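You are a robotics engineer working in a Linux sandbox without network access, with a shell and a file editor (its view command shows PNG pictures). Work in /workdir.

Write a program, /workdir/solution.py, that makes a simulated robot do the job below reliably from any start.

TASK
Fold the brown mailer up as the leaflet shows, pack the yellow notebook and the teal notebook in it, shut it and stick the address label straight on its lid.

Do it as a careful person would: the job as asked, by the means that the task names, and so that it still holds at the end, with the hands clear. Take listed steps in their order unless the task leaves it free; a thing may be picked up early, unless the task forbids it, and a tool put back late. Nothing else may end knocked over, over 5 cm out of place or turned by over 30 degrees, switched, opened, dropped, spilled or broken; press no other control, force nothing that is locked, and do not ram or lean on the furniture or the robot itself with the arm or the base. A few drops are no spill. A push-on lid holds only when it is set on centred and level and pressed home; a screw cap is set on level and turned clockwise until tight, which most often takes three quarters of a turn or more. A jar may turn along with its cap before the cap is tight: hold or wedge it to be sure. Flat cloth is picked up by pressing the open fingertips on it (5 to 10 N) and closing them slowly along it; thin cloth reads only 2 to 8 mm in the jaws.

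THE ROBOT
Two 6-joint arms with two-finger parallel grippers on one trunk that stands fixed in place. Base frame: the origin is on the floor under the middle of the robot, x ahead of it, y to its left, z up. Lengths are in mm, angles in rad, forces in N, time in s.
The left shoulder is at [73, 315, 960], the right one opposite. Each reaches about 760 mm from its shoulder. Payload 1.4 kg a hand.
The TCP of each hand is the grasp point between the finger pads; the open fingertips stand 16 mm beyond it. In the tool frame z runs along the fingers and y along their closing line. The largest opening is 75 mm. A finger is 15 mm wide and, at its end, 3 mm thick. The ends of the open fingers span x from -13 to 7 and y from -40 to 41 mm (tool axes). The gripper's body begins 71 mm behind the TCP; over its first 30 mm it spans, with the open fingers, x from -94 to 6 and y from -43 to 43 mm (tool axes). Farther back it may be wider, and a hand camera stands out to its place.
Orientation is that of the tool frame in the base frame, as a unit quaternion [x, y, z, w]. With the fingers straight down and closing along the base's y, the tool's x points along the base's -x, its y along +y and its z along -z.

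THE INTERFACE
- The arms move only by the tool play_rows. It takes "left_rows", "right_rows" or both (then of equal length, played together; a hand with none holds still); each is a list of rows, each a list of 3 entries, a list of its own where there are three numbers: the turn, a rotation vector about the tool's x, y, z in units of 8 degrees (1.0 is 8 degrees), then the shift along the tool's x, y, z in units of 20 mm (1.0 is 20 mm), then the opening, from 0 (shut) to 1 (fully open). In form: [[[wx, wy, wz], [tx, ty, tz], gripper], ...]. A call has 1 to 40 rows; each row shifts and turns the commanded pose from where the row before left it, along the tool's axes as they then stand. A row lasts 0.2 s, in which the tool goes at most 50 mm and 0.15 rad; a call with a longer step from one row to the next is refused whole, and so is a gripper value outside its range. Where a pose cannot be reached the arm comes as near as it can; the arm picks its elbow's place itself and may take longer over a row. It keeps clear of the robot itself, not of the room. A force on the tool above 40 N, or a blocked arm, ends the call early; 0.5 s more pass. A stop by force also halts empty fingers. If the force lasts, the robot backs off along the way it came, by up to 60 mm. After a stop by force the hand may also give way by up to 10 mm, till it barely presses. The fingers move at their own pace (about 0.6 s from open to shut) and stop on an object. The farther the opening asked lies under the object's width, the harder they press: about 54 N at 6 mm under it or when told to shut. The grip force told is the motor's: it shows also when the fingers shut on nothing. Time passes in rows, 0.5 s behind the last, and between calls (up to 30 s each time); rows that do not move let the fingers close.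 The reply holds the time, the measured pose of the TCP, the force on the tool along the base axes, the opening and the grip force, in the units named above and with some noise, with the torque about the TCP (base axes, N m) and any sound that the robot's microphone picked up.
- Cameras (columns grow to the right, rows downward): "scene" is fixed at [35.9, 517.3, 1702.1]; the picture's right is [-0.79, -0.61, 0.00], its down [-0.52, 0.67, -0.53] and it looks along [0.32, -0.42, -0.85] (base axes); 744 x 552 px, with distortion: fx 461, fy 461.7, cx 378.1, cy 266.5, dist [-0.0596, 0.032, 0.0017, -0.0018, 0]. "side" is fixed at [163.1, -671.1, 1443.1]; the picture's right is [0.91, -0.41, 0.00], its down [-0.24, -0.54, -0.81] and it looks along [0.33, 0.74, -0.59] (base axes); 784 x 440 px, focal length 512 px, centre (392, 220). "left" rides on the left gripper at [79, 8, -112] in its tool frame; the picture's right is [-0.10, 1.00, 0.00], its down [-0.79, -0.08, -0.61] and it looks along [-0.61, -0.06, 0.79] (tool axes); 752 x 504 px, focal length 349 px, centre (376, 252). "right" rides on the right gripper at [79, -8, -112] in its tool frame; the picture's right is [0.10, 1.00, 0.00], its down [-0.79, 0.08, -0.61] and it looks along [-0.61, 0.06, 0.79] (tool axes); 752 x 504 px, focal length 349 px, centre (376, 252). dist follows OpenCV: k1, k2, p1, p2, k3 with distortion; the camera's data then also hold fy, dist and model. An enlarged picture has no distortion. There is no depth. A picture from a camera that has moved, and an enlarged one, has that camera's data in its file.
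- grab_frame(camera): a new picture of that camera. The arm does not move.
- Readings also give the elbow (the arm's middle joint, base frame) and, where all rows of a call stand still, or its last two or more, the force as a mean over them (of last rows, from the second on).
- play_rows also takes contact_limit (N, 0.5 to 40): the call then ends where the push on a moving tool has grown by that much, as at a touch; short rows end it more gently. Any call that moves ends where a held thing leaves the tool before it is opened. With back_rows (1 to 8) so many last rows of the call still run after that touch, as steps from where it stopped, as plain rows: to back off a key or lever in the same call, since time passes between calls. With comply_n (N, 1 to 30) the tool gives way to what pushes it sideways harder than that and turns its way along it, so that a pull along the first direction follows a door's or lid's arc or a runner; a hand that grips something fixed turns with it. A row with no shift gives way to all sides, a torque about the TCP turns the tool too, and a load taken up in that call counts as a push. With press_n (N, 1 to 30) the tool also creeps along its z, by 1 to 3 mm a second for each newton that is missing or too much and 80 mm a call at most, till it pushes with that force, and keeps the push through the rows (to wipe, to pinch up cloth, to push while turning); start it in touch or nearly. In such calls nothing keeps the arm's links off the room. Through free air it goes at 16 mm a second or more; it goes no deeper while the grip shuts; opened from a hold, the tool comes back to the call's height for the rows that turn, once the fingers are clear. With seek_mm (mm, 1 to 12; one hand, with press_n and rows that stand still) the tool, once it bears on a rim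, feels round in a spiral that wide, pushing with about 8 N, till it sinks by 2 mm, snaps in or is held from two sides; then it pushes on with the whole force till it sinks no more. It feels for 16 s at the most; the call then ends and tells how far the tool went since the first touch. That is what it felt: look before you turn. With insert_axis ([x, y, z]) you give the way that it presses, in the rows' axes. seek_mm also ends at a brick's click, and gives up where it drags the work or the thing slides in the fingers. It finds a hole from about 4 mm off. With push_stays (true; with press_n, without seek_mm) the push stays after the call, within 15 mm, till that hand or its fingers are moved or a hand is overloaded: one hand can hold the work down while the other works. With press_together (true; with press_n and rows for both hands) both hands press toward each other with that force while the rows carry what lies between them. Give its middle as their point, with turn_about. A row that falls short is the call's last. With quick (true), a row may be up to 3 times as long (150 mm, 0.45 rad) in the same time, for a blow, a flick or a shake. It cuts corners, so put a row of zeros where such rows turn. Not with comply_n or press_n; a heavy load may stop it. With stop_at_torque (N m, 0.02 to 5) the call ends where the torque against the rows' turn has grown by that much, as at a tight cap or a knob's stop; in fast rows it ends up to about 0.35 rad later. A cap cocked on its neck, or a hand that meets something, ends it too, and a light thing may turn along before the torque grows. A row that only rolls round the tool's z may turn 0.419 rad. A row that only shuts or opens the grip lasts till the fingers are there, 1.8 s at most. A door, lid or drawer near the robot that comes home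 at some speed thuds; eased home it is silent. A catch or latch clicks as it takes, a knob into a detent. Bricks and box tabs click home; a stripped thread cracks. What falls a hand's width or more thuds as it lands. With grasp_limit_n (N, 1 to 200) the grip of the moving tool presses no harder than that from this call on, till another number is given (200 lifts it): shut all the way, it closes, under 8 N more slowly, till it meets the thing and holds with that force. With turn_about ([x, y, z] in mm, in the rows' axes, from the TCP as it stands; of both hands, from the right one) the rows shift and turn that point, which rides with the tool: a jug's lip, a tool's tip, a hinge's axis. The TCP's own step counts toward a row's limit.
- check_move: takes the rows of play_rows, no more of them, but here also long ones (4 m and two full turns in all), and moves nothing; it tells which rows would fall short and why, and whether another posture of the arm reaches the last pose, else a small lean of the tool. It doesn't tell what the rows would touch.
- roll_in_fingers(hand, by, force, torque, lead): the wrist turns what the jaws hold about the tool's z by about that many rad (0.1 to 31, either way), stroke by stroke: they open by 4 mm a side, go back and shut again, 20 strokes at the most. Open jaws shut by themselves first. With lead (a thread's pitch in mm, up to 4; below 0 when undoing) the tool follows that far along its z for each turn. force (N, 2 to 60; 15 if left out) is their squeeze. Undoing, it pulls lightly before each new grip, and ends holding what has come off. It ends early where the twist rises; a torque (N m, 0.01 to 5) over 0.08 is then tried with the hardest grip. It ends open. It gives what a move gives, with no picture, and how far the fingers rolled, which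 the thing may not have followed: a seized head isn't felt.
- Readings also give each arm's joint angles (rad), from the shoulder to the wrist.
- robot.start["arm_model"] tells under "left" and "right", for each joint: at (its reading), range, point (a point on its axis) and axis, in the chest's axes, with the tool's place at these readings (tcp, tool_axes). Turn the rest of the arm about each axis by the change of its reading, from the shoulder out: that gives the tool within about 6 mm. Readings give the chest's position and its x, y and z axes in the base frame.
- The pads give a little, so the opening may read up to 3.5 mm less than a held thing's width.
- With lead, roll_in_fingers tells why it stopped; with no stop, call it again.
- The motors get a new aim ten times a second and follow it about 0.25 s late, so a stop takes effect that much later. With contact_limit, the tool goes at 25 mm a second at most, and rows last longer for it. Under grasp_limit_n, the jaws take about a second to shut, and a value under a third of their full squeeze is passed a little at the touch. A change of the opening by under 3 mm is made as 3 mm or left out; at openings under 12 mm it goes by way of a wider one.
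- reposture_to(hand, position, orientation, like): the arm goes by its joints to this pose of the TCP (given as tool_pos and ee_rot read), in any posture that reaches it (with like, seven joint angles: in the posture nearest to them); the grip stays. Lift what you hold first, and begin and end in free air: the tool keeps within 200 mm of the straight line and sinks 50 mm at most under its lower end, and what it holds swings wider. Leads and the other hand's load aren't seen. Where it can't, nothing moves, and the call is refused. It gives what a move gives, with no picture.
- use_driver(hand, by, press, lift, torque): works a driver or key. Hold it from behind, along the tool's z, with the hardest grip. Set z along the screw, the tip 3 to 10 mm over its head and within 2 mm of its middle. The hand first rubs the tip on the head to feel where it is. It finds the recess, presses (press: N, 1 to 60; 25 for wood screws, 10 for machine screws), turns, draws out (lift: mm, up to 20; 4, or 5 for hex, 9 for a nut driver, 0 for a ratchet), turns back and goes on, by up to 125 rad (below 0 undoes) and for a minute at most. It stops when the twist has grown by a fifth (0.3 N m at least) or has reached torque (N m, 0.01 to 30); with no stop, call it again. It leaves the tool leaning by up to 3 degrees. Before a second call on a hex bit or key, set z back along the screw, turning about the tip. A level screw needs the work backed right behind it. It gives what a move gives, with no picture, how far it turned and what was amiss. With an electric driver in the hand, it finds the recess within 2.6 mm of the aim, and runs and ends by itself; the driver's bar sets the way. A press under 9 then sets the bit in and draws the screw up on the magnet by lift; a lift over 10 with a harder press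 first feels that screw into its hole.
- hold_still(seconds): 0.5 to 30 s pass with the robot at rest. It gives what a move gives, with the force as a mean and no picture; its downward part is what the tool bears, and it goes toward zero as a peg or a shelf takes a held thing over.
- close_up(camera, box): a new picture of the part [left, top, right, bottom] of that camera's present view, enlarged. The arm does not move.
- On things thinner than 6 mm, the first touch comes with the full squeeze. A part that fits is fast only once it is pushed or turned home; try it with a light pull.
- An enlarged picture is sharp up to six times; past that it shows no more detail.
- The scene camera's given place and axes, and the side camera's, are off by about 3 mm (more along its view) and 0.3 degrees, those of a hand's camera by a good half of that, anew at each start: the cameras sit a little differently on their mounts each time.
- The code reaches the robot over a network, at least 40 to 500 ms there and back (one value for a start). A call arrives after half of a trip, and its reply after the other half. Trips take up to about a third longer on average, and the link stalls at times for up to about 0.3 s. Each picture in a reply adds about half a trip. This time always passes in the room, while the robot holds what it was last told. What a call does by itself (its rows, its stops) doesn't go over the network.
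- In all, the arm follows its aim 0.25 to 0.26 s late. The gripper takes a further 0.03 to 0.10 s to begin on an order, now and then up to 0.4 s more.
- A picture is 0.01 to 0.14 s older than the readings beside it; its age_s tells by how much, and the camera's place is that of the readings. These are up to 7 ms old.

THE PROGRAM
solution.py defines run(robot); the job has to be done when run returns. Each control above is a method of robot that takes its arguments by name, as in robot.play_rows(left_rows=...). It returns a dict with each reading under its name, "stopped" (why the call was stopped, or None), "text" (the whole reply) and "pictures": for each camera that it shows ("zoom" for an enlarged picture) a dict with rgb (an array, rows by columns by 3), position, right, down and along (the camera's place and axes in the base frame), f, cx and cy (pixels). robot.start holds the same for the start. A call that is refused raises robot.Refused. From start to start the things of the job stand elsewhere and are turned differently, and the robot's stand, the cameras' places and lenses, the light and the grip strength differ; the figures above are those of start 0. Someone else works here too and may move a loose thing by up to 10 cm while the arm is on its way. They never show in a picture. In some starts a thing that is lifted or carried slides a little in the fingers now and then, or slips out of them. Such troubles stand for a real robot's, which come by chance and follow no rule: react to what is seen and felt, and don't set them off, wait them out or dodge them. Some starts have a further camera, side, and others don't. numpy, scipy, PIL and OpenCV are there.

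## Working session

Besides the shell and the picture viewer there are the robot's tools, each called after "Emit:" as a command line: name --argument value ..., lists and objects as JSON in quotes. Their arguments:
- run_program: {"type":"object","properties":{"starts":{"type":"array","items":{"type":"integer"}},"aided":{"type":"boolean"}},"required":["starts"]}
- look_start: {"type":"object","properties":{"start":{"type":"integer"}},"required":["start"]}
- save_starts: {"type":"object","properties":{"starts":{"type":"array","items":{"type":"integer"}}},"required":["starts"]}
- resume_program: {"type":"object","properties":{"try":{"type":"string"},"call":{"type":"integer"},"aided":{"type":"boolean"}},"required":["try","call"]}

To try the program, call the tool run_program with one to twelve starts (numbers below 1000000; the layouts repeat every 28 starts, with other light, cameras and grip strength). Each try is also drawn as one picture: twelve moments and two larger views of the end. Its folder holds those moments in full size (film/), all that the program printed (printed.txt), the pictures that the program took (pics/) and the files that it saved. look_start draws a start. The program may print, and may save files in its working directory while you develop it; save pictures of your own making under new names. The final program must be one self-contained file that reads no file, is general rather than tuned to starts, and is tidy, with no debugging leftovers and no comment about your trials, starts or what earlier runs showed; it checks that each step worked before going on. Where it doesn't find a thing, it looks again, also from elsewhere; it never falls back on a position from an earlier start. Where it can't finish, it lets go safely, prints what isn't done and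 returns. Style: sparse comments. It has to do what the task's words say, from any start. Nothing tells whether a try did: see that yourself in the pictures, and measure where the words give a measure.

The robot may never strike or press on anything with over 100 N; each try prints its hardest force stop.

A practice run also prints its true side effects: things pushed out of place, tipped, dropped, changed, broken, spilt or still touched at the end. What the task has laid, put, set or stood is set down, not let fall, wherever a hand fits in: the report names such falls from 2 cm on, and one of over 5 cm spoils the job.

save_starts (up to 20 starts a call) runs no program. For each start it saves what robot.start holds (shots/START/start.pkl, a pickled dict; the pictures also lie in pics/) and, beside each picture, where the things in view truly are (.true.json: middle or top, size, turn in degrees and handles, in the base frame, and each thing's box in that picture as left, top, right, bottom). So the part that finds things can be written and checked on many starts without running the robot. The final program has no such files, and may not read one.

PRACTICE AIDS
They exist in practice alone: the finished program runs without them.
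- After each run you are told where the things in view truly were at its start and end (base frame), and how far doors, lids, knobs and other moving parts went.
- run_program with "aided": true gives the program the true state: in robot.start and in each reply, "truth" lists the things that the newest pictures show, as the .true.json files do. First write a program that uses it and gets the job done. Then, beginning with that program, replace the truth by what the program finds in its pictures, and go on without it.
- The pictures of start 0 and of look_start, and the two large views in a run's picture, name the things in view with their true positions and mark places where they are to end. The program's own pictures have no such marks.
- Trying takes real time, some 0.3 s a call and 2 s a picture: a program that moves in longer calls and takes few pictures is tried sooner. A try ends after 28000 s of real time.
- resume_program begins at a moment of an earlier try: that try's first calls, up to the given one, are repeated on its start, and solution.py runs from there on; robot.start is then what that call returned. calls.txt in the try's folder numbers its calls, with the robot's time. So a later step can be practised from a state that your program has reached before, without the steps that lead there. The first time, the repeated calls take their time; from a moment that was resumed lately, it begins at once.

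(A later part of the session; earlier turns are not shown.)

```bash
cd /workdir && cat core.py vis.py tt.py dev.py
```

```text
import collections
import contextlib
import copy
import re

import numpy as np
import cv2
from scipy.ndimage import grey_erosion
from scipy.spatial import ConvexHull
from scipy.spatial.transform import Rotation as Rot

np.set_printoptions(precision=1, suppress=True, linewidth=200)
HANDS = ('left', 'right')
X, Y, Z = np.eye(3)
TIP = np.array([0, 0, 16.])
TABLE = 760.0
RANDOM = np.random.default_rng(1)


class Stuck(Exception):
    pass


def other(hand):
    return HANDS[hand == 'left']


def unit(v):
    v = np.asarray(v, float)
    return v / np.linalg.norm(v)


def rot(v):
    return cv2.Rodrigues(np.asarray(v, float))[0]


def rotvec(R):
    return Rot.from_matrix(R).as_rotvec()


def pose(R=None, p=None):
    T = np.eye(4)
    if R is not None:
        T[:3, :3] = R
    if p is not None:
        T[:3, 3] = p
    return T


def inv(T):
    return pose(T[:3, :3].T, -T[:3, :3].T @ T[:3, 3])


def apply(T, P):
    return np.asarray(P, float) @ T[:3, :3].T + T[:3, 3]


def hinge(point, axis, angle):
    R = rot(np.asarray(axis, float) * angle)
    return pose(R, point - R @ point)


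def aim(z, x):
    """Tool orientation with the fingers along z and the camera side toward x."""
    z = unit(z)
    x = unit(x - np.dot(x, z) * z)
    return np.column_stack([x, np.cross(z, x), z])


def blend(A, B, s):
    return pose(A[:3, :3] @ rot(s * rotvec(A[:3, :3].T @ B[:3, :3])), A[:3, 3] + s * (B[:3, 3] - A[:3, 3]))


def wrap(a):
    return (a + np.pi) % (2 * np.pi) - np.pi


class Chain:
    """Kinematics of one arm; joint vectors have six entries."""
    REST = np.array([0, 0, np.pi / 2, np.pi / 2, np.pi / 2, 0])
    LO = np.array([-2.583, -1.536, 0.035, -1.536, 0.035, -2.059])
    HI = np.array([3.019, 2.059, 3.054, 1.536, 3.107, 2.059])

    def __init__(self, hand):
        s = self.s = 1 if hand == 'left' else -1
        self.base = np.array([60., 300 * s, 960])
        self.points = self.base + np.array([[0, 0, 0], [20, 0, 0], [20, 0, 264], [265, 0, 324], [265, 0, 250], [265, 0, 250.]])
        self.axes = np.array([-s * Z, Y, Y, Y, s * X, s * Z])
        self.tool = pose(np.diag([-1., 1, -1]), self.base + [221, 0, 83.7])

    def links(self, q):
        T, out = np.eye(4), []
        for p, a, d in zip(self.points, self.axes, q - self.REST):
            T = T @ hinge(p, a, d)
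            out.append(T)
        return out

    def fk(self, q):
        return self.links(q)[-1] @ self.tool

    def ik(self, T):
        x, z = T[:3, 0], T[:3, 2]
        w = T[:3, 3] - 166.3 * z - 44 * x - self.base
        az = np.arctan2(w[1], w[0])
        e, n = np.array([np.cos(az), np.sin(az), 0]), np.array([-np.sin(az), np.cos(az), 0])
        pitch = np.arctan2(-z @ e, -z[2])
        side = np.arcsin(np.clip(z @ n, -1, 1))
        r, h = w @ e + 74 * np.sin(pitch) - 20, w[2] + 74 * np.cos(pitch)
        a, b, d = 264., np.hypot(245, 60), np.hypot(r, h)
        bend = np.arccos(np.clip((d * d - a * a - b * b) / (2 * a * b), -1, 1))
        q2 = np.arctan2(r, h) - np.arctan2(b * np.sin(bend), a + b * np.cos(bend))
        q3 = bend + np.arctan2(60, 245)
        q = np.array([-self.s * az, q2, q3, wrap(pitch + np.pi - q2 - q3), np.pi / 2 + self.s * side, 0])
        R = self.fk(q)[:3, :3]
        q[5] = -self.s * np.arctan2(x @ R[:, 1], x @ R[:, 0])
        return q, d - (a + b)

    def margin(self, T):
        """Least distance to a joint's end in rad; negative where the pose is out of reach."""
        q, over = self.ik(T)
        return min(np.min(q - self.LO), np.min(self.HI - q), -over / 100)


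def camera_pose(pic):
    U, _, V = np.linalg.svd(np.column_stack([pic['right'], pic['down'], pic['along']]))
    return pose(U @ V, pic['position'])


class View:
    """One picture with its camera; T is the camera's pose (right, down, along)."""

    def __init__(self, pic, gain=None):
        self.rgb = np.asarray(pic['rgb'], np.uint8)
        self.T = camera_pose(pic)
        self.f = np.array([pic['f'], pic.get('fy') or pic['f']])
        self.c = np.array([pic['cx'], pic['cy']]) - 0.5
        self.dist = pic.get('dist')
        self.h, self.w = self.rgb.shape[:2]
        self.gain = self.balance() if gain is None else gain
        r, _, b = self.colours()
        self.warm, self.maps = r - b, {}

    def colours(self):
        return cv2.GaussianBlur(self.rgb * self.gain.astype(np.float32), (0, 0), 0.7).transpose(2, 0, 1)

    def brightness(self):
        if 'grey' not in self.maps:
            self.maps['grey'] = self.rgb @ np.float32([0.4, 0.5, 0.1])
        return self.maps['grey']

    def balance(self):
        px = self.rgb[::4, ::4].reshape(-1, 3).astype(float)
        hi, lo = px.max(1), px.min(1)
        grey = px[(hi - lo < 0.24 * hi) & (hi > 70) & (hi < 250)]
        if len(grey) < 200:
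            return np.ones(3)
        grey = grey[grey[:, 1] >= np.percentile(grey[:, 1], 40)]
        return np.median(grey[:, 1:2] / grey, axis=0)

    def hide(self, parts):
        self.hidden = self.cover(parts, 4)

    def clear(self, uv):
        """Whether points of the picture show the room, and not the robot."""
        ij = np.clip(uv, 0, [self.w - 1, self.h - 1]).astype(int)
        return self.inside(uv) & (self.hidden[ij[..., 1], ij[..., 0]] == 0)

    def share(self, P):
        """How many of the points are in sight, as a share."""
        uv = self.project(P)
        return np.mean(self.inside(uv, 6) & self.clear(uv) & ((P - self.T[:3, 3]) @ self.T[:3, 2] > 60))

    def shows(self, colour):
        """Per pixel, from 1 where the colour shows to -1 where it doesn't; 0 behind the robot."""
        if colour not in self.maps:
            r, g, b = self.colours()
            if colour == 'card':
                seen = 2.0 * ((r - b > 0.24 * r) & (r - b < 0.66 * r) & (g > 0.62 * r) & (g < 0.9 * r) & (r > 40)) - 1
            elif colour == 'teal':
                seen = ((np.minimum(g, 1.6 * b) - r) / (g + 15) - 0.15) / 0.1
            elif colour == 'yellow':
                seen = np.minimum((g - b) / (g + 15) - 0.39, 2 * (g / (r + 5) - 0.66)) / 0.07
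            elif colour == 'white':
                seen = (b / (r + 5) - 0.76) / 0.18
            else:
                seen = (b / np.percentile(b[::4, ::4], 90) - 0.6) / 0.35
            self.maps[colour] = np.where(self.hidden > 0, 0, np.clip(seen, -1, 1)).astype(np.float32)
        return self.maps[colour]

    def cover(self, parts, pad):
        """Where the solids show in the picture."""
        mask = np.zeros((self.h, self.w), np.uint8)
        for solid, T in parts:
            C = apply(inv(self.T) @ T, solid.points)
            C = C[C[:, 2] > 25]
            if len(C) > 2:
                cv2.fillConvexPoly(mask, cv2.convexHull(np.int32(C[:, :2] / C[:, 2:] * self.f + self.c)), 1)
        return cv2.dilate(mask, np.ones((2 * pad + 1, 2 * pad + 1)))

    def project(self, P, T=None):
        T = self.T if T is None else T
        C = (np.asarray(P, float) - T[:3, 3]) @ T[:3, :3]
        xy = C[..., :2] / np.maximum(C[..., 2:], 1)
        if self.dist is not None:
            k1, k2, p1, p2, k3 = self.dist
            x, y = xy[..., 0], xy[..., 1]
            r2 = x * x + y * y
            g = 1 + k1 * r2 + k2 * r2 ** 2 + k3 * r2 ** 3
            xy = np.stack([x * g + 2 * p1 * x * y + p2 * (r2 + 2 * x * x), y * g + p1 * (r2 + 2 * y * y) + 2 * p2 * x * y], -1)
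        return xy * self.f + self.c

    def inside(self, uv, pad=0):
        return (uv[..., 0] >= pad) & (uv[..., 0] < self.w - 1 - pad) & (uv[..., 1] >= pad) & (uv[..., 1] < self.h - 1 - pad)


def sample(image, uv, border=0):
    uv = np.clip(uv, -1e4, 1e4).astype(np.float32)
    flat = uv.reshape(-1, uv.shape[-2], 2) if uv.ndim > 2 else uv[None]
    out = cv2.remap(np.asarray(image, np.float32), flat[..., 0], flat[..., 1], cv2.INTER_LINEAR, borderValue=(border,) * 4)
    return out.reshape(uv.shape[:-1] + image.shape[2:])


def nudge(T, d):
    """T turned by d[:3] (rad) and shifted by d[3:] (mm), both in its own axes."""
    return T @ pose(rot(d[:3]), d[3:])


def solve(residual, x, steps, prior=None, scale=1.0, rounds=3):
    """Robust Gauss-Newton; prior is (mean, sigma). Returns the estimate and its information matrix."""
    x = np.array(x, float)
    mean, sigma = prior if prior is not None else (x.copy(), np.asarray(steps) * 1e4)
    for _ in range(rounds):
        r = residual(x)
        J = np.column_stack([(residual(x + e * s) - r) / s for e, s in zip(np.eye(len(x)), steps)])
        w = 1 / (1 + (r / scale) ** 2) ** 2 / scale ** 2
        H = J.T @ (J * w[:, None]) + np.diag(1 / np.asarray(sigma) ** 2)
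        x -= np.linalg.solve(H, J.T @ (w * r) + (x - mean) / np.asarray(sigma) ** 2)
    return x, H


def _cut_edges(step=4.0):
    """Points on the cut edges of each panel, with the outward direction there."""
    out = {}
    for name, (_, _, _, poly) in PANELS.items():
        pts, nrm = [], []
        for a, b in zip(poly, np.roll(poly, -1, 0)):
            L = np.linalg.norm(b - a)
            n = np.cross((b - a) / L, Z)
            k = max(1, int(L / step))
            for p in a + (b - a) * (np.arange(k)[:, None] + 0.5) / k:
                probe = tuple((p + 0.6 * n)[:2])
                if all(cv2.pointPolygonTest(o[3][:, :2].astype(np.float32), probe, False) < 0 for o in PANELS.values()):
                    pts.append(p)
                    nrm.append(n)
        out[name] = (np.reshape(pts, (-1, 3)), np.reshape(nrm, (-1, 3)))
    return out


CUT = _cut_edges()


def _flat_outline():
    P = np.vstack([c[0] for c in CUT.values()])
    N = np.vstack([c[1] for c in CUT.values()])
    ax, ay = np.abs(P[:, 0]), np.abs(P[:, 1])
    keep = ~((ax < 150) & (ay > 61) & (ay < 67)) & ~((ax > 198) & (np.abs(ay - 33) < 14))
    return P[keep] + 1.5 * Z, N[keep]


FLAT, FLAT_OUT = _flat_outline()


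def find_edges(view, signal, uv, normal, reach, least):
    """Offsets along the normals (px) of the steepest fall of signal, and whether there is one."""
    t = np.arange(-reach - 1, reach + 1.1, 0.5 if reach < 8 else 1.0)
    line = uv[:, None] + t[None, :, None] * normal[:, None]
    v = sample(signal, line)
    fall = (v[:, :-2] - v[:, 2:]) / (t[2] - t[0])
    fall[~view.clear(line[:, 1:-1])] = 0
    i = np.argmax(fall * (1 - 0.5 * (t[1:-1] / (reach + 1)) ** 2), 1).clip(1, fall.shape[1] - 2)
    k = np.arange(len(uv))
    a, b, c = fall[k, i - 1], fall[k, i], fall[k, i + 1]
    shift = np.clip((a - c) / np.minimum(a - 2 * b + c, -1e-6) / 2, -1, 1)
    return t[1:-1][i] + shift * (t[1] - t[0]), (b > least) & (a != 0) & (c != 0)
"""helpers: views + truth from a run's shots"""
import sys; _a=sys.argv; sys.argv=_a[:1]
from off import *
sys.argv=_a
import ut
def load(run):
    d=glob.glob(f'/workdir/runs/{run}')[0]; S,G,K=pickle.loads(zlib.decompress(open(d+'/shots.pkl','rb').read())); LOOKS[:]=K; L=pickle.load(open(d+'/log.pkl','rb'))
    fs=[f for f in sorted(glob.glob(d+'/pics/*.png'),key=lambda f:int(f.split('/')[-1].split('_')[0])) if '/000_' not in f]
    for s,f in zip(S,fs): s['file']=f
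    return S,G,Mover(Fake(L[0][2]))
def view_of(s,rig):
    v=View(ut.loadpic(s['file']),s['gain']); v.told=v.T; v.T=s['T']; v.camera=s['camera']
    for h in HANDS: rig[h].q,rig[h].width,rig[h].errors=s['q'][h]
    v.hidden=np.unpackbits(s['hidden'])[:v.h*v.w].reshape(v.h,v.w); return v
def state_of(s,G):
    B,A=true_state(s['truth'],s['fresh']); B=G@B
    return np.r_[B[:2,3],np.degrees(yaw_of(B)),[A.get(n,0) for n in NAMES[1:]]]
def overlay(t,state=None,W=600):
    ims=[]
    for k,v,poses,E in t.edges(t.state if state is None else state):
        im=np.clip(255*(v.rgb/255)**.8,0,255).astype(np.uint8); im[v.hidden>0]//=2; m,sh=contrasts(v,E,2.5); uv=E.uv
        f=W/max(v.w,v.h/.74); im=cv2.resize(im,None,fx=f,fy=f,interpolation=cv2.INTER_AREA)
        for p,a,b in zip(uv,m,sh): cv2.circle(im,np.int32((p+.5)*f*16-8),18,(0,200,0) if b>.13 and abs(a)<1.5 else (255,0,0),-1,shift=4)
        o=np.zeros((int(W*.74)+1,W+1,3),np.uint8); o[:im.shape[0],:im.shape[1]]=im; ims.append(o)
    return ims
KEYS=['x','y','yaw']+NAMES[1:]
def diff(a,b,lim=1.5): return ' '.join(f'{k}{d:+.1f}' for k,d in zip(KEYS,a-b) if abs(d)>lim or k in KEYS[:3])

def relook(S,rig,k):
    job=Bench.__new__(Bench); job.B,job.angles,job.locked=k['B'],dict(k['angles']),k['locked']
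    views=[view_of(S[i],rig) for i in k['shots']]
    return job.track(views,k['sigma'][0],{n:(a,b) for n,(a,_,b) in k['loose'].items()})

def setg(**k):
    import off; off.__dict__.update(k)


import pickle, time, io, base64, zlib, traceback
_out=[]
def print(*a): _out.append(' '.join(str(x) for x in a))
class Log:
    def __init__(s,robot):
        s.r=robot; s.start=robot.start; s.Refused=robot.Refused; s.n=0; s.truth={}; s.fresh=set(); s.log=[('start',{},s.strip(robot.start))]
    def strip(s,r):
        s.fresh={t['name'] for t in r.get('truth',[])}
        for t in r.get('truth',[]): s.truth[t['name']]=t
        d={k:v for k,v in r.items() if k!='pictures'}
        d['pictures']={c:{k:v for k,v in p.items() if k!='rgb'} for c,p in r.get('pictures',{}).items()}
        return d
    def __getattr__(s,n):
        f=getattr(s.r,n)
        def g(**k):
            r=f(**k); s.n+=1
            for l in r.get('text','').split('\n'):
                if 'out of reach' in l or 'sound' in l or 'stopped' in l or 'heard' in l or 'click' in l: print(f'  [{s.n}]',l[:12],'..',l[-110:])
            s.log.append((n,k,s.strip(r))); return r
        return g
def freeze(obj):
    class P(pickle.Pickler):
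        def persistent_id(s,o):
            if isinstance(o,Log): return 'robot'
            if isinstance(o,type) and globals().get(o.__name__) is o and o is not Rot: return 'c'+o.__name__
            if isinstance(o,np.ndarray) and o.size>150000: return 'big'
    b=io.BytesIO(); P(b,4).dump(obj); return zlib.compress(b.getvalue())
def thaw(data,robot):
    class U(pickle.Unpickler):
        def persistent_load(s,p): return robot if p=='robot' else None if p=='big' else globals()[p[1:]]
    return U(io.BytesIO(zlib.decompress(data))).load()
SHORT={'front wall':'front','back wall':'back','lid':'lid','tuck flap':'tuck'}
for _s,_t in (('right','R'),('left','L')):
    SHORT.update({_s+' '+a:b+_t for a,b in (('front ear','fear'),('back ear','bear'),('outer wall','outer'),('wall top','top'),('inner wall','inner'),('lid wing','wing'))})
def true_state(truth,fresh=None):
    m=truth['brown mailer']; A={}; P=[[0,0,0]]; Q=[m['centre']]
    for k,t in truth.items():
        if k[13:] in SHORT: A[SHORT[k[13:]]]=t['now']
    for k,t in truth.items():
        n=SHORT.get(k[13:])
        if n and PANELS[n][0]=='floor' and (fresh is None or k in fresh): P.append(PANELS[n][1]); Q.append(t['pivot'])
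    P,Q=np.array(P,float),np.array(Q,float); y0=np.radians(m['yaw'])
    x,_=solve(lambda x:(apply(flat_pose(*x),P)-Q)[:,:2].ravel(),[*m['centre'][:2],y0],[.1,.1,.001],(np.r_[m['centre'][:2],y0],[9,9,.015]),scale=1)
    return flat_pose(*x),A
def felt(a):
    links=a.links(a.q); tip=apply(links[-1]@a.tool,TIP)
    J=np.array([np.cross(T[:3,:3]@ax,tip-apply(T,p))/1000 for T,ax,p in zip(links,a.axes,a.points)])
    tau=a.STIFF*(a.ik(a.cmd)[0]-a.q-a.DRAG*a.way); w=1/(a.STIFF*a.DRAG)
    return np.linalg.lstsq(J*w[:,None],tau*w,rcond=None)[0]
KEYS=['x','y','yaw']+NAMES[1:]
def diff(a,b,lim=1.9): return ' '.join(f'{k}{d:+.1f}' for k,d in zip(KEYS,a-b) if abs(d)>(lim if k not in KEYS[:3] else .9))
class Dev(Job):
    G=np.eye(4); HELP=True
    def state(s):
        r=s.rig.robot; B,A=true_state(r.truth,r.fresh); return s.G@B,A
    def note(s,tag,*hands):
        r=s.rig.robot; rep=s.rig.reply; t=f"{tag} #{r.n}"
        if 'brown mailer' in r.truth and s.B is not None:
            B,A=s.state(); m=r.truth['brown mailer']
            t+=f" B=({B[0,3]:.1f},{B[1,3]:.1f},{np.degrees(yaw_of(B)):.1f}"+(f" z{m['centre'][2]:.0f} t{m['tilt']}" if m['tilt'] or m['centre'][2]>762 else '')+") "
            old=s.__dict__.setdefault('said',{})
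            t+=' '.join(f'{k}={v:.0f}' for k,v in A.items() if abs(v-old.get(k,0))>.9); old.update({k:v for k,v in A.items() if abs(v-old.get(k,0))>.9})
        for h in hands:
            a=s.rig[h]; R=s.B[:3,:3]
            e=(apply(a.true(),TIP)-apply(a.goal,TIP))@R if a.goal is not None else None
            t+=f" |{h[0]} e={e} F={felt(a)@R} w={a.width:.0f}"
        print(t)
    def begin(s,what,attempt): print(f"== {what} {attempt} #{s.rig.robot.n} t={s.rig.reply['t']:.0f} real={time.time()-T0:.0f} cpu={time.process_time():.0f}")
    def looked(s,q,fit,views,sure):
        r=s.rig.robot; t=f"look q={q:.2f} n={fit.sought.sum():.0f} {''.join(v.camera[:2] for v in views)}{'' if sure else ' unsure'}"
        LOOKS.append(dict(n=r.n,shots=[v.shot for v in views],mean=fit.mean,sigma=fit.sigma,loose=dict(s.loose),locked=list(s.locked),state=fit.state.copy(),B=s.B,angles=dict(s.angles),q=q))
        if 'brown mailer' not in r.truth: return print(t,fit.state[:3],{k:round(fit.state[KEYS.index(k)]) for k in s.loose})
        B,A=s.state(); fresh={SHORT.get(k[13:]) for k in r.fresh}
        true=np.r_[B[:2,3],fit.state[2]+np.degrees(wrap(yaw_of(B)-np.radians(fit.state[2]))),[A[n] if n in fresh and fit.sigma[KEYS.index(n)]>.5 else fit.state[KEYS.index(n)] for n in NAMES[1:]]]
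        LOOKS[-1]['true']=true; d=np.abs(fit.state-true); t+=' err: '+diff(fit.state,true)
        if s.HELP and 'brown mailer' in r.fresh and q>.6 and (d[:3].max()>6 or d[3:].max()>12): fit.state[:]=true; t+=' OVERRIDE'
        s.note(t)
    def glanced(s,t): print(f'glance {t.found.sum():.0f}/{t.sought.sum():.0f}',diff(t.state,t.mean))
    def found(s,what,T,seen):
        r=s.rig.robot; t=f'found {what} #{r.n} {T[:3,3]} {np.degrees(yaw_of(T)):.1f} {np.round(np.array(seen,float),2).tolist()}'
        if 'label' in what and 'address label' in r.truth:
            l=r.truth['address label']; c=apply(s.G,l['centre']); p=T[:3,3]+(73.5*Z if what in('label','label near') else 0)
            t+=f" err {p-c} {np.degrees(wrap(yaw_of(T)-yaw_of(s.G)-np.radians(l['yaw']))):.1f}"
        if 'holder' in what:
            for c in s.waiting:
                if c+' notebook' in r.truth: t+=f" {c} {(apply(T,SLOTS[c])-apply(s.G,r.truth[c+' notebook']['centre']))@T[:3,:3]}"
        print(t)
    def told(s,name):
        t=s.rig.robot.truth.get(name+' notebook'); return f"{apply(inv(s.B)@s.G,t['centre'])} tilt{t['tilt']}" if t else ''
    def told_label(s):
        t=s.rig.robot.truth.get('address label')
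        if not t or 'brown mailer' not in s.rig.robot.truth: return ''
        B=inv(s.G)@s.state()[0]; return f"L{apply(inv(B),t['centre'])} yaw{np.degrees(wrap(np.radians(t['yaw'])-yaw_of(B))):.0f} tilt{t['tilt']}"
    def find_holder(s,views=()):
        r=s.rig.robot
        if len(views) and 'brown mailer' in r.truth: s.G=s.B@inv(true_state(r.truth)[0]); print('G',(s.B-true_state(r.truth)[0])[:2,3],np.degrees(yaw_of(s.G)).round(2))
        Job.find_holder(s,views)
_shoot=Eyes.shoot
def shoot(eyes,camera,*a,**k):
    v=_shoot(eyes,camera,*a,**k); r=eyes.robot; v.shot=len(SHOTS)
    SHOTS.append(dict(n=r.n,camera=camera,T=v.T,gain=v.gain,hidden=np.packbits(v.hidden>0),q={h:(eyes.rig[h].q,eyes.rig[h].width,eyes.rig[h].errors) for h in HANDS},truth=dict(r.truth),fresh=r.fresh))
    return v
Mover.wall=500; Arm.rests=3; Job.laid=False
SHOTS=[]; LOOKS=[]; Eyes.shoot=shoot; T0=time.time(); UNTIL=None
def keep(robot,job):
    pickle.dump(robot.log,open('log.pkl','wb')); open('shots.pkl','wb').write(zlib.compress(pickle.dumps((SHOTS,job and job.G,LOOKS)))); open('notes.txt','w').write('\n'.join(_out)+'\n')
def run(robot):
    robot=Log(robot); job=None
    try:
        if STATE:
            job,robot.n,robot.truth=thaw(base64.b64decode(STATE),robot); job.rig.take(robot.start); robot.strip(robot.start)
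        else: job=Dev(robot)
        for k,step in enumerate(job.steps()):
            if step[1](): continue
            if UNTIL and k>UNTIL: break
            job.step(*step)
            if not k: print('rim',job.rig.rim,'depth',job.depth,job.rig.depth)
            job.rig.take(robot.hold_still(seconds=.5))
            open(f'ck_{k}_{robot.n}.pkl','wb').write(freeze((job,robot.n,robot.truth)))
        job.rig.clear(); job.begin('END',0); job.note(job.told_label()+job.told('teal')+job.told('yellow'))
    except Stuck as e: print('STUCK',e)
    except Exception: print(traceback.format_exc()[-1200:])
    finally: keep(robot,job)
```

```bash
cd /workdir && ls -d runs/079* && cat /tmp/mont2.py && for d in runs/079*805624 runs/079*444890 runs/079*287261; do echo $d; ls $d; cat $d/printed.txt | head -20; ls $d/pics | grep png | tr '\n' ' ' | tail -c 1500; echo; done; cat runs/079*805624/pics/387*.json
```

```text
runs/079_start124192
runs/079_start269496
runs/079_start287261
runs/079_start301795
runs/079_start370783
runs/079_start444890
runs/079_start453995
runs/079_start57371
runs/079_start644161
runs/079_start646736
runs/079_start805624
runs/079_start910144
import sys
from PIL import Image, ImageDraw
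out=sys.argv[1]; cols=int(sys.argv[2]); fs=sys.argv[3:]
w,h=640,430
rows=-(-len(fs)//cols)
M=Image.new('RGB',(w*cols,h*rows))
for i,f in enumerate(fs):
    im=Image.open(f).convert('RGB'); im.thumbnail((w,h)); ImageDraw.Draw(im).text((5,5),f[5:],fill=(255,0,0))
    M.paste(im,(w*(i%cols),h*(i//cols)))
M.save(out)
runs/079_start805624
calls.txt
film
film.png
pics
printed.txt
solution.py
Trying again to pack the yellow notebook: there is no room for a hand.
Trying again to pack the yellow notebook: there is no room for a hand.
Trying again to pack the yellow notebook: there is no room for a hand.
Trying again to pack the yellow notebook: there is no room for a hand.
Trying again to pack the yellow notebook: there is no room for a hand.
Stopped: could not pack the yellow notebook. Not done: pack the yellow notebook, fold a wing of the lid, bend the tuck flap, shut the lid, stick the label on, smooth the label down.
000_left.png 000_right.png 000_scene.png 000_side.png 004_scene.png 005_right.png 006_left.png 007_side.png 008_zoom.png 009_zoom.png 012_left.png 014_left.png 017_left.png 019_left.png 022_left.png 024_left.png 027_left.png 029_left.png 032_left.png 036_right.png 037_zoom.png 039_right.png 042_right.png 044_right.png 047_right.png 050_right.png 052_right.png 055_right.png 057_right.png 060_scene.png 061_side.png 063_left.png 065_right.png 069_left.png 070_left.png 074_right.png 077_right.png 079_left.png 080_zoom.png 083_left.png 093_left.png 094_zoom.png 104_left.png 105_zoom.png 113_left.png 114_zoom.png 124_left.png 125_zoom.png 130_left.png 145_right.png 146_zoom.png 160_right.png 161_zoom.png 186_right.png 187_zoom.png 191_right.png 216_left.png 217_zoom.png 220_left.png 227_left.png 228_zoom.png 237_left.png 238_zoom.png 239_right.png 242_left.png 254_right.png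 255_zoom.png 264_right.png 265_zoom.png 293_left.png 294_zoom.png 296_left.png 303_left.png 304_zoom.png 313_right.png 314_zoom.png 315_left.png 319_right.png 331_left.png 332_zoom.png 360_left.png 361_zoom.png 363_left.png 364_left.png 380_left.png 383_right.png 384_zoom.png 387_left.png 388_left.png 395_left.png 396_zoom.png 398_left.png 399_left.png 405_left.png 406_zoom.png 408_left.png 409_left.png 415_left.png 416_zoom.png 418_left.png 419_left.png 425_right.png 426_zoom.png 429_left.png 431_left.png 436_right.png 437_zoom.png 
runs/079_start444890
calls.txt
film
film.png
pics
printed.txt
solution.py
Stopped: the mailer is not in sight. Not done: shut the lid, stick the label on, smooth the label down.
side.png 008_zoom.png 009_zoom.png 012_left.png 014_left.png 017_left.png 019_left.png 022_left.png 025_left.png 027_left.png 030_left.png 032_left.png 037_right.png 039_right.png 042_right.png 045_right.png 047_right.png 050_right.png 052_right.png 055_right.png 059_right.png 062_scene.png 063_side.png 064_left.png 066_right.png 070_left.png 073_left.png 077_right.png 080_right.png 084_right.png 085_zoom.png 088_right.png 097_right.png 098_zoom.png 108_right.png 109_zoom.png 119_left.png 120_zoom.png 132_left.png 133_zoom.png 136_right.png 151_left.png 153_zoom.png 166_left.png 167_zoom.png 192_right.png 193_zoom.png 198_left.png 223_right.png 224_zoom.png 227_right.png 234_right.png 235_zoom.png 244_left.png 245_zoom.png 246_right.png 249_left.png 256_left.png 257_zoom.png 266_left.png 267_zoom.png 281_right.png 282_zoom.png 291_right.png 292_zoom.png 321_left.png 322_zoom.png 324_left.png 331_left.png 332_zoom.png 341_left.png 342_zoom.png 351_right.png 352_zoom.png 353_left.png 356_right.png 368_left.png 369_zoom.png 400_right.png 401_zoom.png 404_left.png 411_left.png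 412_zoom.png 414_left.png 416_left.png 431_left.png 434_left.png 435_zoom.png 437_left.png 439_left.png 454_left.png 457_right.png 458_zoom.png 460_right.png 471_left.png 472_zoom.png 485_left.png 486_zoom.png 488_left.png 499_right.png 500_zoom.png 513_right.png 514_zoom.png 518_left.png 531_left.png 532_zoom.png 535_right.png 553_left.png 554_zoom.png 556_right.png 558_left.png 560_left.png 563_right.png 
runs/079_start287261
calls.txt
film
film.png
pics
printed.txt
solution.py
Not done well: the label is off the middle of the lid, or askew.
cene.png 005_right.png 006_left.png 007_side.png 008_zoom.png 009_zoom.png 012_left.png 014_left.png 017_left.png 019_left.png 022_left.png 025_left.png 027_left.png 030_left.png 032_left.png 036_right.png 039_right.png 041_right.png 044_right.png 047_right.png 049_right.png 052_right.png 054_right.png 057_right.png 059_scene.png 060_side.png 062_left.png 065_right.png 068_left.png 070_left.png 074_right.png 077_right.png 081_right.png 082_zoom.png 086_left.png 096_left.png 097_zoom.png 106_left.png 107_zoom.png 117_left.png 118_zoom.png 122_left.png 138_right.png 139_zoom.png 153_right.png 154_zoom.png 179_left.png 180_zoom.png 183_right.png 210_left.png 211_zoom.png 213_left.png 221_left.png 222_zoom.png 231_left.png 232_zoom.png 234_right.png 238_left.png 250_right.png 251_zoom.png 260_right.png 261_zoom.png 290_right.png 291_zoom.png 294_left.png 301_left.png 302_zoom.png 311_left.png 312_zoom.png 314_left.png 318_right.png 330_left.png 331_zoom.png 359_right.png 360_zoom.png 363_left.png 365_left.png 380_left.png 383_right.png 384_zoom.png 387_left.png 389_left.png 405_left.png 408_left.png 409_zoom.png 413_right.png 423_left.png 424_zoom.png 438_left.png 439_zoom.png 441_left.png 452_right.png 453_zoom.png 467_right.png 468_zoom.png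 471_left.png 484_left.png 485_zoom.png 489_right.png 508_right.png 509_zoom.png 512_left.png 515_right.png 517_right.png 519_right.png 526_left.png 528_left.png 544_right.png 545_zoom.png 548_left.png 553_left.png 556_right.png 557_zoom.png 
{"position": [484.3, 323.3, 1000.6], "right": [0.7618, 0.0741, 0.6435], "down": [0.2024, -0.971, -0.1277], "along": [0.6154, 0.2275, -0.7547], "f": 348.9, "cx": 376.0, "cy": 252.0, "age_s": 0.081}
```

```bash
cd /workdir && A=runs/079_start805624/pics; B=runs/079_start444890/pics; python /tmp/mont2.py /tmp/m1.png 3 $A/069_left.png $A/363_left.png $A/387_left.png $A/398_left.png $A/429_left.png $A/431_left.png $B/070_left.png $B/414_left.png $B/416_left.png; ls /tmp/*.py | wc -l; ls runs/076*/ | head -40; ls shots | head -50
```

```text
25
runs/076_start124443/:
calls.txt
ck_0_102.pkl
ck_10_438.pkl
ck_11_466.pkl
ck_12_484.pkl
ck_13_507.pkl
ck_14_539.pkl
ck_16_551.pkl
ck_1_138.pkl
ck_2_192.pkl
ck_3_221.pkl
ck_4_242.pkl
ck_5_293.pkl
ck_6_314.pkl
ck_7_358.pkl
ck_8_386.pkl
ck_9_409.pkl
film
film.png
log.pkl
notes.txt
pics
printed.txt
shots.pkl
solution.py

runs/076_start140340/:
calls.txt
ck_0_64.pkl
ck_10_409.pkl
ck_11_437.pkl
ck_12_455.pkl
ck_13_481.pkl
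ck_14_516.pkl
ck_16_529.pkl
ck_1_101.pkl
ck_2_155.pkl
ck_3_183.pkl
ck_4_206.pkl
0
1
10
11
12
13
14
15
16
17
18
19
2
20
21
22
23
24
25
26
27
3
4
5
6
7
8
9
```

View /tmp/m1.png

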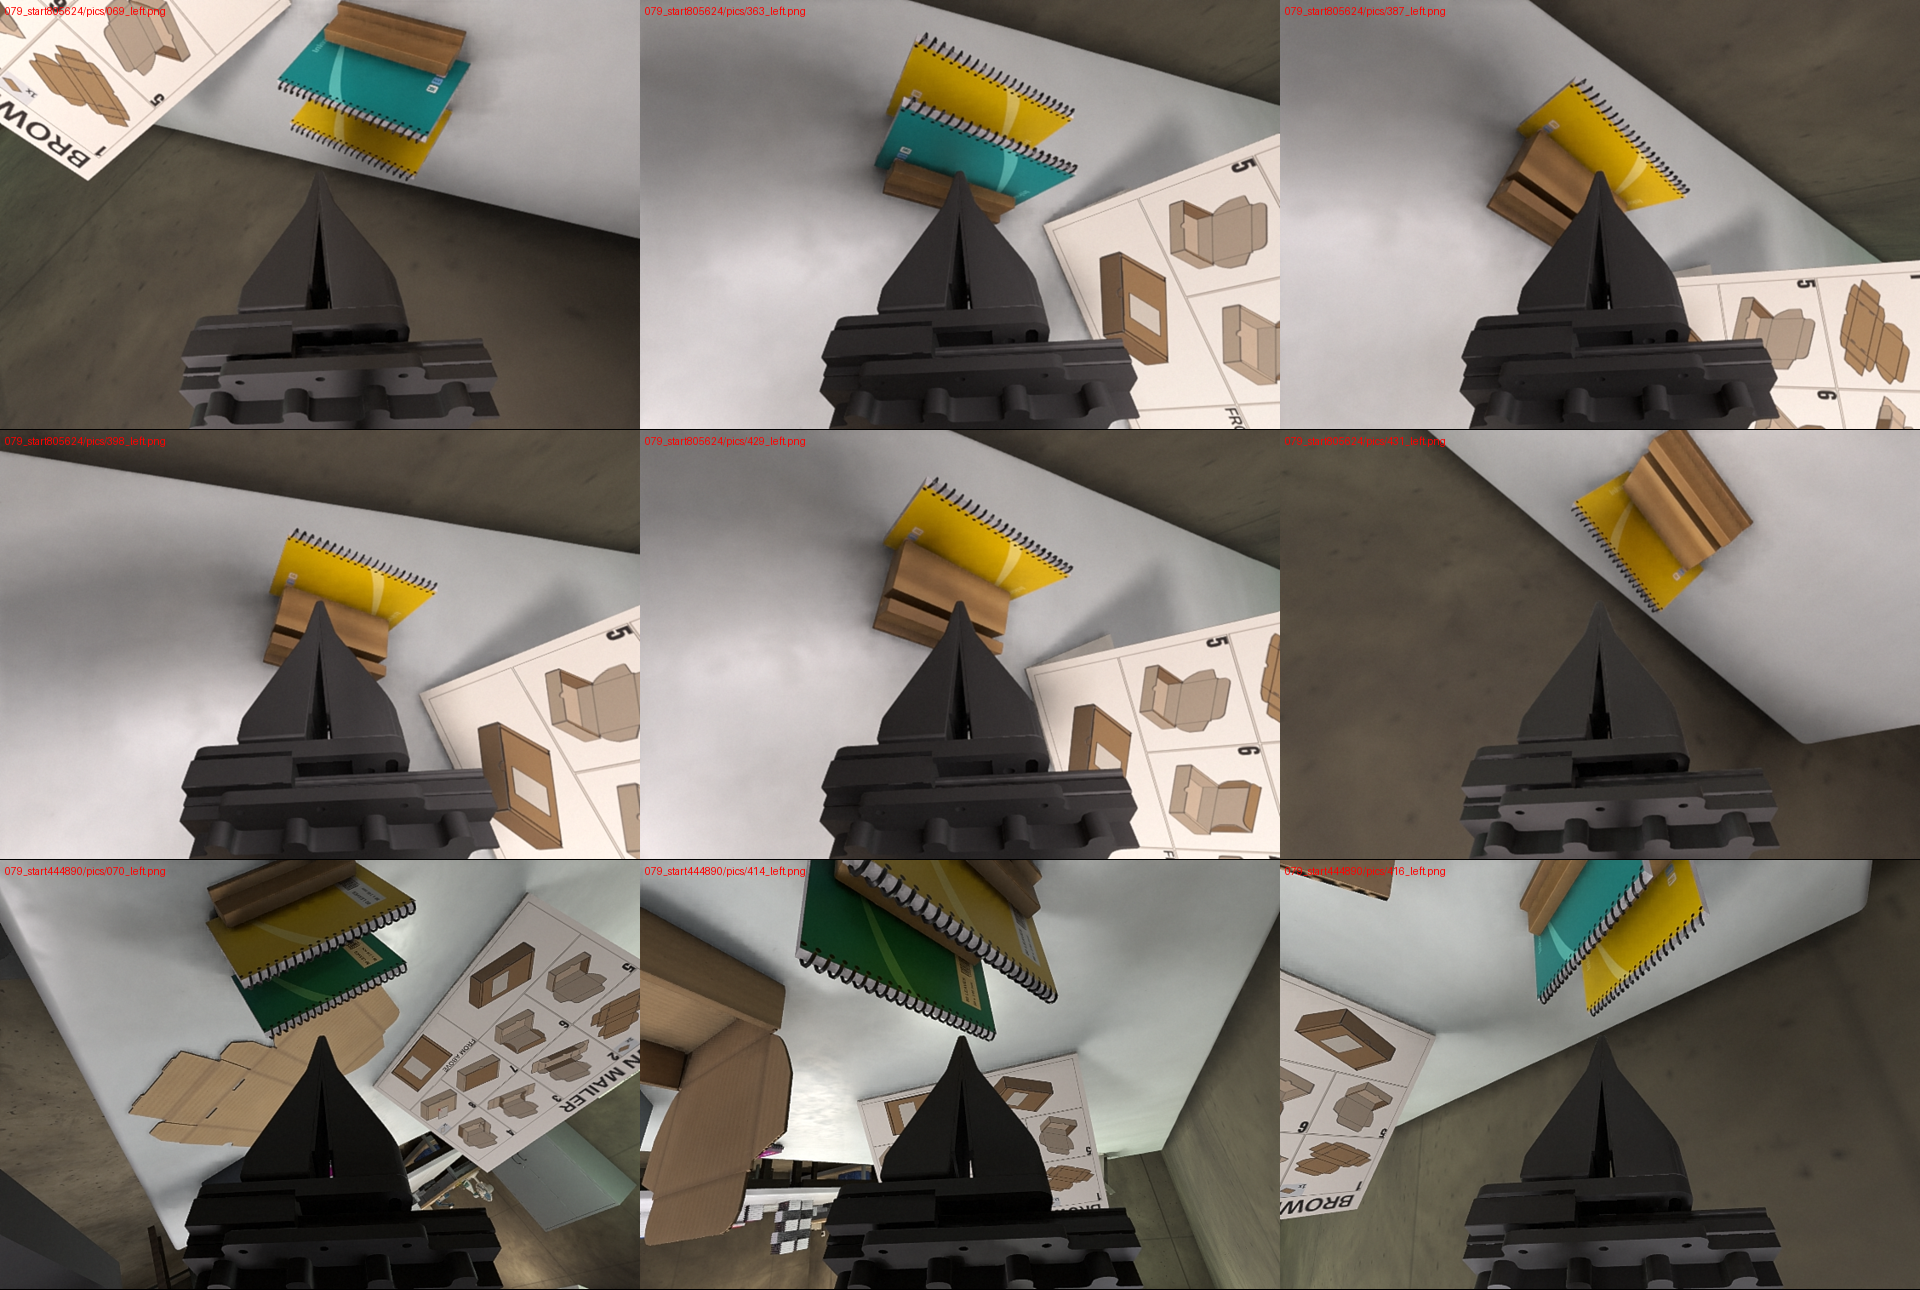

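```bash
cd /workdir && sed -n 380,400p runs/079_start805624/calls.txt | cut -c1-260; cat arm.py; cat dry.py 2>/dev/null | head -120; cat dryset.sh
```

```text
380 996.7 s play_rows
381 996.9 s grab_frame
382 999.9 s play_rows
383 1001.2 s play_rows
384 1006.0 s play_rows
385 1009.5 s play_rows
386 1009.6 s grab_frame
387 1009.9 s close_up
388 1011.4 s play_rows
389 1012.7 s play_rows
390 1015.6 s play_rows


class Arm(Chain):
    """An arm with a model of how its true pose differs from its readings."""
    MASS = np.array([0, 1.47, 0.98, 0.47, 0.4, 0.65])
    CENTRES = np.array([[0, 0, 0], [20, 0, 132], [142, 0, 318], [285, 0, 270], [265, 0, 240], [262, 0, 175.]])
    FLEX = np.radians([0, 0.07, 0.08, 0.38, 0.9, 0])
    PLAY = np.radians([0.135, 0.02, 0, 0, 0, 0.035])
    STIFF = np.array([80, 80, 80, 10, 10, 10.])
    DRAG = np.radians([0.17, 0.35, 0.25, 0.15, 0.2, 0.22])
    SIGMA = np.r_[np.radians([1.2, 1, 1, 2.5, 2.5, 2.5, 1.2, 1.2, 0.01]), 6, 6, 4, np.radians([0.15] * 3), 2, 2, 2]

    def __init__(self, hand, reading):
        super().__init__(hand)
        self.hand = hand
        self.errors = np.zeros(18)
        self.way = np.zeros(6)
        self.q = None
        self.update(reading)
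        self.cmd, self.grip, self.push, self.lead = self.read.copy(), 1.0, np.zeros(3), np.zeros(6)
        self.goal, self.load, self.tip, self.rests = None, [], TIP, 20
        s = self.s
        self.mount = pose(aim([-0.6087, -0.0609 * s, 0.7911], [-0.0995 * s, 0.995, 0]), [79.1, 7.9 * s, -112.5])

    def update(self, reading):
        h = self.hand
        q = np.delete(reading[h + '_joint angles'], 2)
        self.read = self.fk(q)
        self.width = reading[h + '_gripper_width']
        if self.q is not None:
            self.way = np.clip(self.way + (q - self.q) / 0.003, -1, 1)
        self.q = q

    def sag(self, q):
        links = np.array(self.links(q))
        R, t = links[:, :3, :3], links[:, :3, 3]
        at = np.einsum('nij,nj->ni', R, self.points) + t
        centres = np.einsum('nij,nj->ni', R, self.base + self.CENTRES) + t
        mass = np.cumsum(self.MASS[::-1])[::-1]
        moment = np.cumsum((centres * self.MASS[:, None])[::-1], 0)[::-1] - mass[:, None] * at
        return self.FLEX * 9.81e-3 * (np.cross(moment, -Z) * np.einsum('nij,nj->ni', R, self.axes)).sum(1)

    def stand(self, errors):
        return nudge(pose(None, self.base), errors[6:12]) @ pose(None, -self.base)

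    def loaded(self):
        return self.q + self.sag(self.q) - self.PLAY * self.way

    def true(self, q=None, errors=None):
        """The tool's true pose for loaded joint angles (the present ones if none are given)."""
        e = self.errors if errors is None else errors
        return self.stand(e) @ self.fk((self.loaded() if q is None else q) + e[:6])

    def bent(self):
        """The tool's true pose while it bears on something."""
        return self.true(self.loaded() - self.FLEX * self.STIFF * (self.ik(self.cmd)[0] - self.q - self.DRAG * self.way))

    def camera(self, q=None, errors=None):
        return nudge(self.true(q, errors) @ self.mount, (self.errors if errors is None else errors)[12:])

    def joints_for(self, T):
        q = self.ik(inv(self.stand(self.errors)) @ T)[0] - self.errors[:6]
        return q - self.sag(q)

    def command(self, q, push, lead):
        """The pose to command so that the joints come to q while the fingertips push with a force."""
        q = q + self.DRAG * lead
        if push.any():
            links = self.links(q)
            tip = apply(links[-1] @ self.tool, self.tip)
            torque = [np.cross(T[:3, :3] @ a, tip - apply(T, p)) @ push / 1000 for T, a, p in zip(links, self.axes, self.points)]
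            q = q + (1 / self.STIFF + self.FLEX) * torque
        return self.fk(q)

    def slack(self, T):
        T = inv(self.stand(self.errors)) @ T
        q, over = self.ik(T)
        q = q - self.errors[:6]
        return min(np.min(q - self.LO), np.min(self.HI - q), q[2] - 0.55, -over / 100 + 0.5)


class Rig:
    """Moves both arms along paths of true poses."""

    def __init__(self, robot):
        self.robot, self.reply, self.clicks = robot, robot.start, 0
        self.arms = {h: Arm(h, robot.start) for h in HANDS}

    def __getitem__(self, hand):
        return self.arms[hand]

    def send(self, aims, **options):
        """aims: per hand, one (commanded pose, opening) for each row."""
        while all(aims.values()):
            aims, rows = self.spaced(aims), {}
            for h, seq in aims.items():
                arm, rows[h + '_rows'] = self[h], []
                for T, g in seq[:40]:
                    D = inv(arm.cmd) @ T
                    rows[h + '_rows'].append([(rotvec(D[:3, :3]) / np.radians(8)).tolist(), (D[:3, 3] / 20).tolist(), float(g)])
                    arm.cmd, arm.grip = T, g
            idle = {h: arm.read for h, arm in self.arms.items() if h not in aims}
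            self.take(self.robot.play_rows(**rows, **options))
            stop = self.reply['stopped']
            for h in aims:
                if f'{h} hand out of reach' in self.reply['text']:
                    self[h].rests = 0
            if not stop:
                aims = {h: seq[40:] for h, seq in aims.items()}
                continue
            told = {h: (arm.cmd, arm.grip) for h, arm in self.arms.items()}  # a stop sets both hands' commands to where they are
            for h, arm in self.arms.items():
                arm.cmd, arm.rests = idle.get(h, arm.read).copy(), 0 if h in aims else min(arm.rests, 2)
            row = re.search(r'row (\d+)', stop)
            if row and 'left the tool' in stop and not any(arm.load for arm in self.arms.values()):
                rest = {h: seq[min(int(row[1]), len(seq)) - 1:] for h, seq in aims.items()}
                aims = {h: rest.get(h, [told[h]] * max(map(len, rest.values()))) for h in HANDS}
                continue
            for arm in self.arms.values():
                arm.goal, arm.push = None, np.zeros(3)
            raise Stuck(stop)

    def spaced(self, aims):
        """The aims with more rows put in where a step is too long."""
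        out, last = {h: [] for h in aims}, {h: self[h].cmd for h in aims}
        for row in zip(*aims.values()):
            steps = [inv(last[h]) @ T for h, (T, _) in zip(aims, row)]
            length = max(max(np.linalg.norm(D[:3, 3]) / 48, np.linalg.norm(rotvec(D[:3, :3])) / 0.145) for D in steps)
            n = 1 if length < 1 else int(1.6 * length) + 1
            for h, (T, opening) in zip(aims, row):
                out[h] += [(blend(last[h], T, k / n), opening) for k in range(1, n + 1)]
                last[h] = T
        return out

    def take(self, reply):
        self.reply = reply
        self.clicks += str(reply.get('heard')).count('click')
        for arm in self.arms.values():
            arm.update(reply)

    def drive(self, plans, rest=0, **options):
        """plans: per hand, one (joint angles, opening, push) for each row."""
        aims = {}
        for h, plan in plans.items():
            arm, aims[h] = self[h], []
            before = arm.q
            for q, opening, push in plan:
                arm.lead = np.clip(arm.lead + (q - before) / 0.003, -1, 1)
                aims[h].append((arm.command(q, push, arm.lead), opening))
                before, arm.push = q, push
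            aims[h] += aims[h][-1:] * rest
        self.send(aims, **options)

    def follow(self, paths, step=12.0, turn=0.1, rest=0, **options):
        """paths: per hand, equally many stations (true pose[, opening[, push]]); the way between them is straight."""
        now = {h: (self[h].true() if self[h].goal is None else self[h].goal, self[h].grip, self[h].push) for h in paths}
        plans = {h: [] for h in paths}
        for stations in zip(*paths.values()):
            goal = {}
            for h, s in zip(paths, stations):
                s = (s if isinstance(s, tuple) else (s,)) + (None, None)
                goal[h] = tuple(old if new is None else np.asarray(new, float) for old, new in zip(now[h], s))
            n = 1
            for h in paths:
                D = inv(now[h][0]) @ goal[h][0]
                n = max(n, np.linalg.norm(D[:3, 3]) / step, np.linalg.norm(rotvec(D[:3, :3])) / turn,
                        np.linalg.norm((goal[h][2] - now[h][2]) / [1.4, 1.4, 3.5]))
            n = int(np.ceil(n - 1e-3))
            for h in paths:
                (A, ga, fa), (B, gb, fb) = now[h], goal[h]
                plans[h] += [(self[h].joints_for(blend(A, B, s)), ga + (gb - ga) * s, fa + (fb - fa) * s) for s in np.arange(1, n + 1) / n]
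            now = goal
        for h in paths:
            self[h].goal = now[h][0]
        self.drive(plans, rest, **options)

    def go(self, hand, *stations, **options):
        self.follow({hand: stations}, **options)

    def jaws(self, hand, opening, **options):
        self.send({hand: [(self[hand].cmd, opening)]}, **options)

    def wait(self, seconds):
        self.take(self.robot.hold_still(seconds=seconds))
cd /workdir
(TB=1 Q=1 python off.py "$1" $4 > /tmp/$3_0.txt 2>&1 &
TB=1 Q=1 python off.py "$2" $4 > /tmp/$3_1.txt 2>&1 ; wait)
cp /tmp/$3_0.txt /tmp/d0.txt; cp /tmp/$3_1.txt /tmp/d1.txt
```

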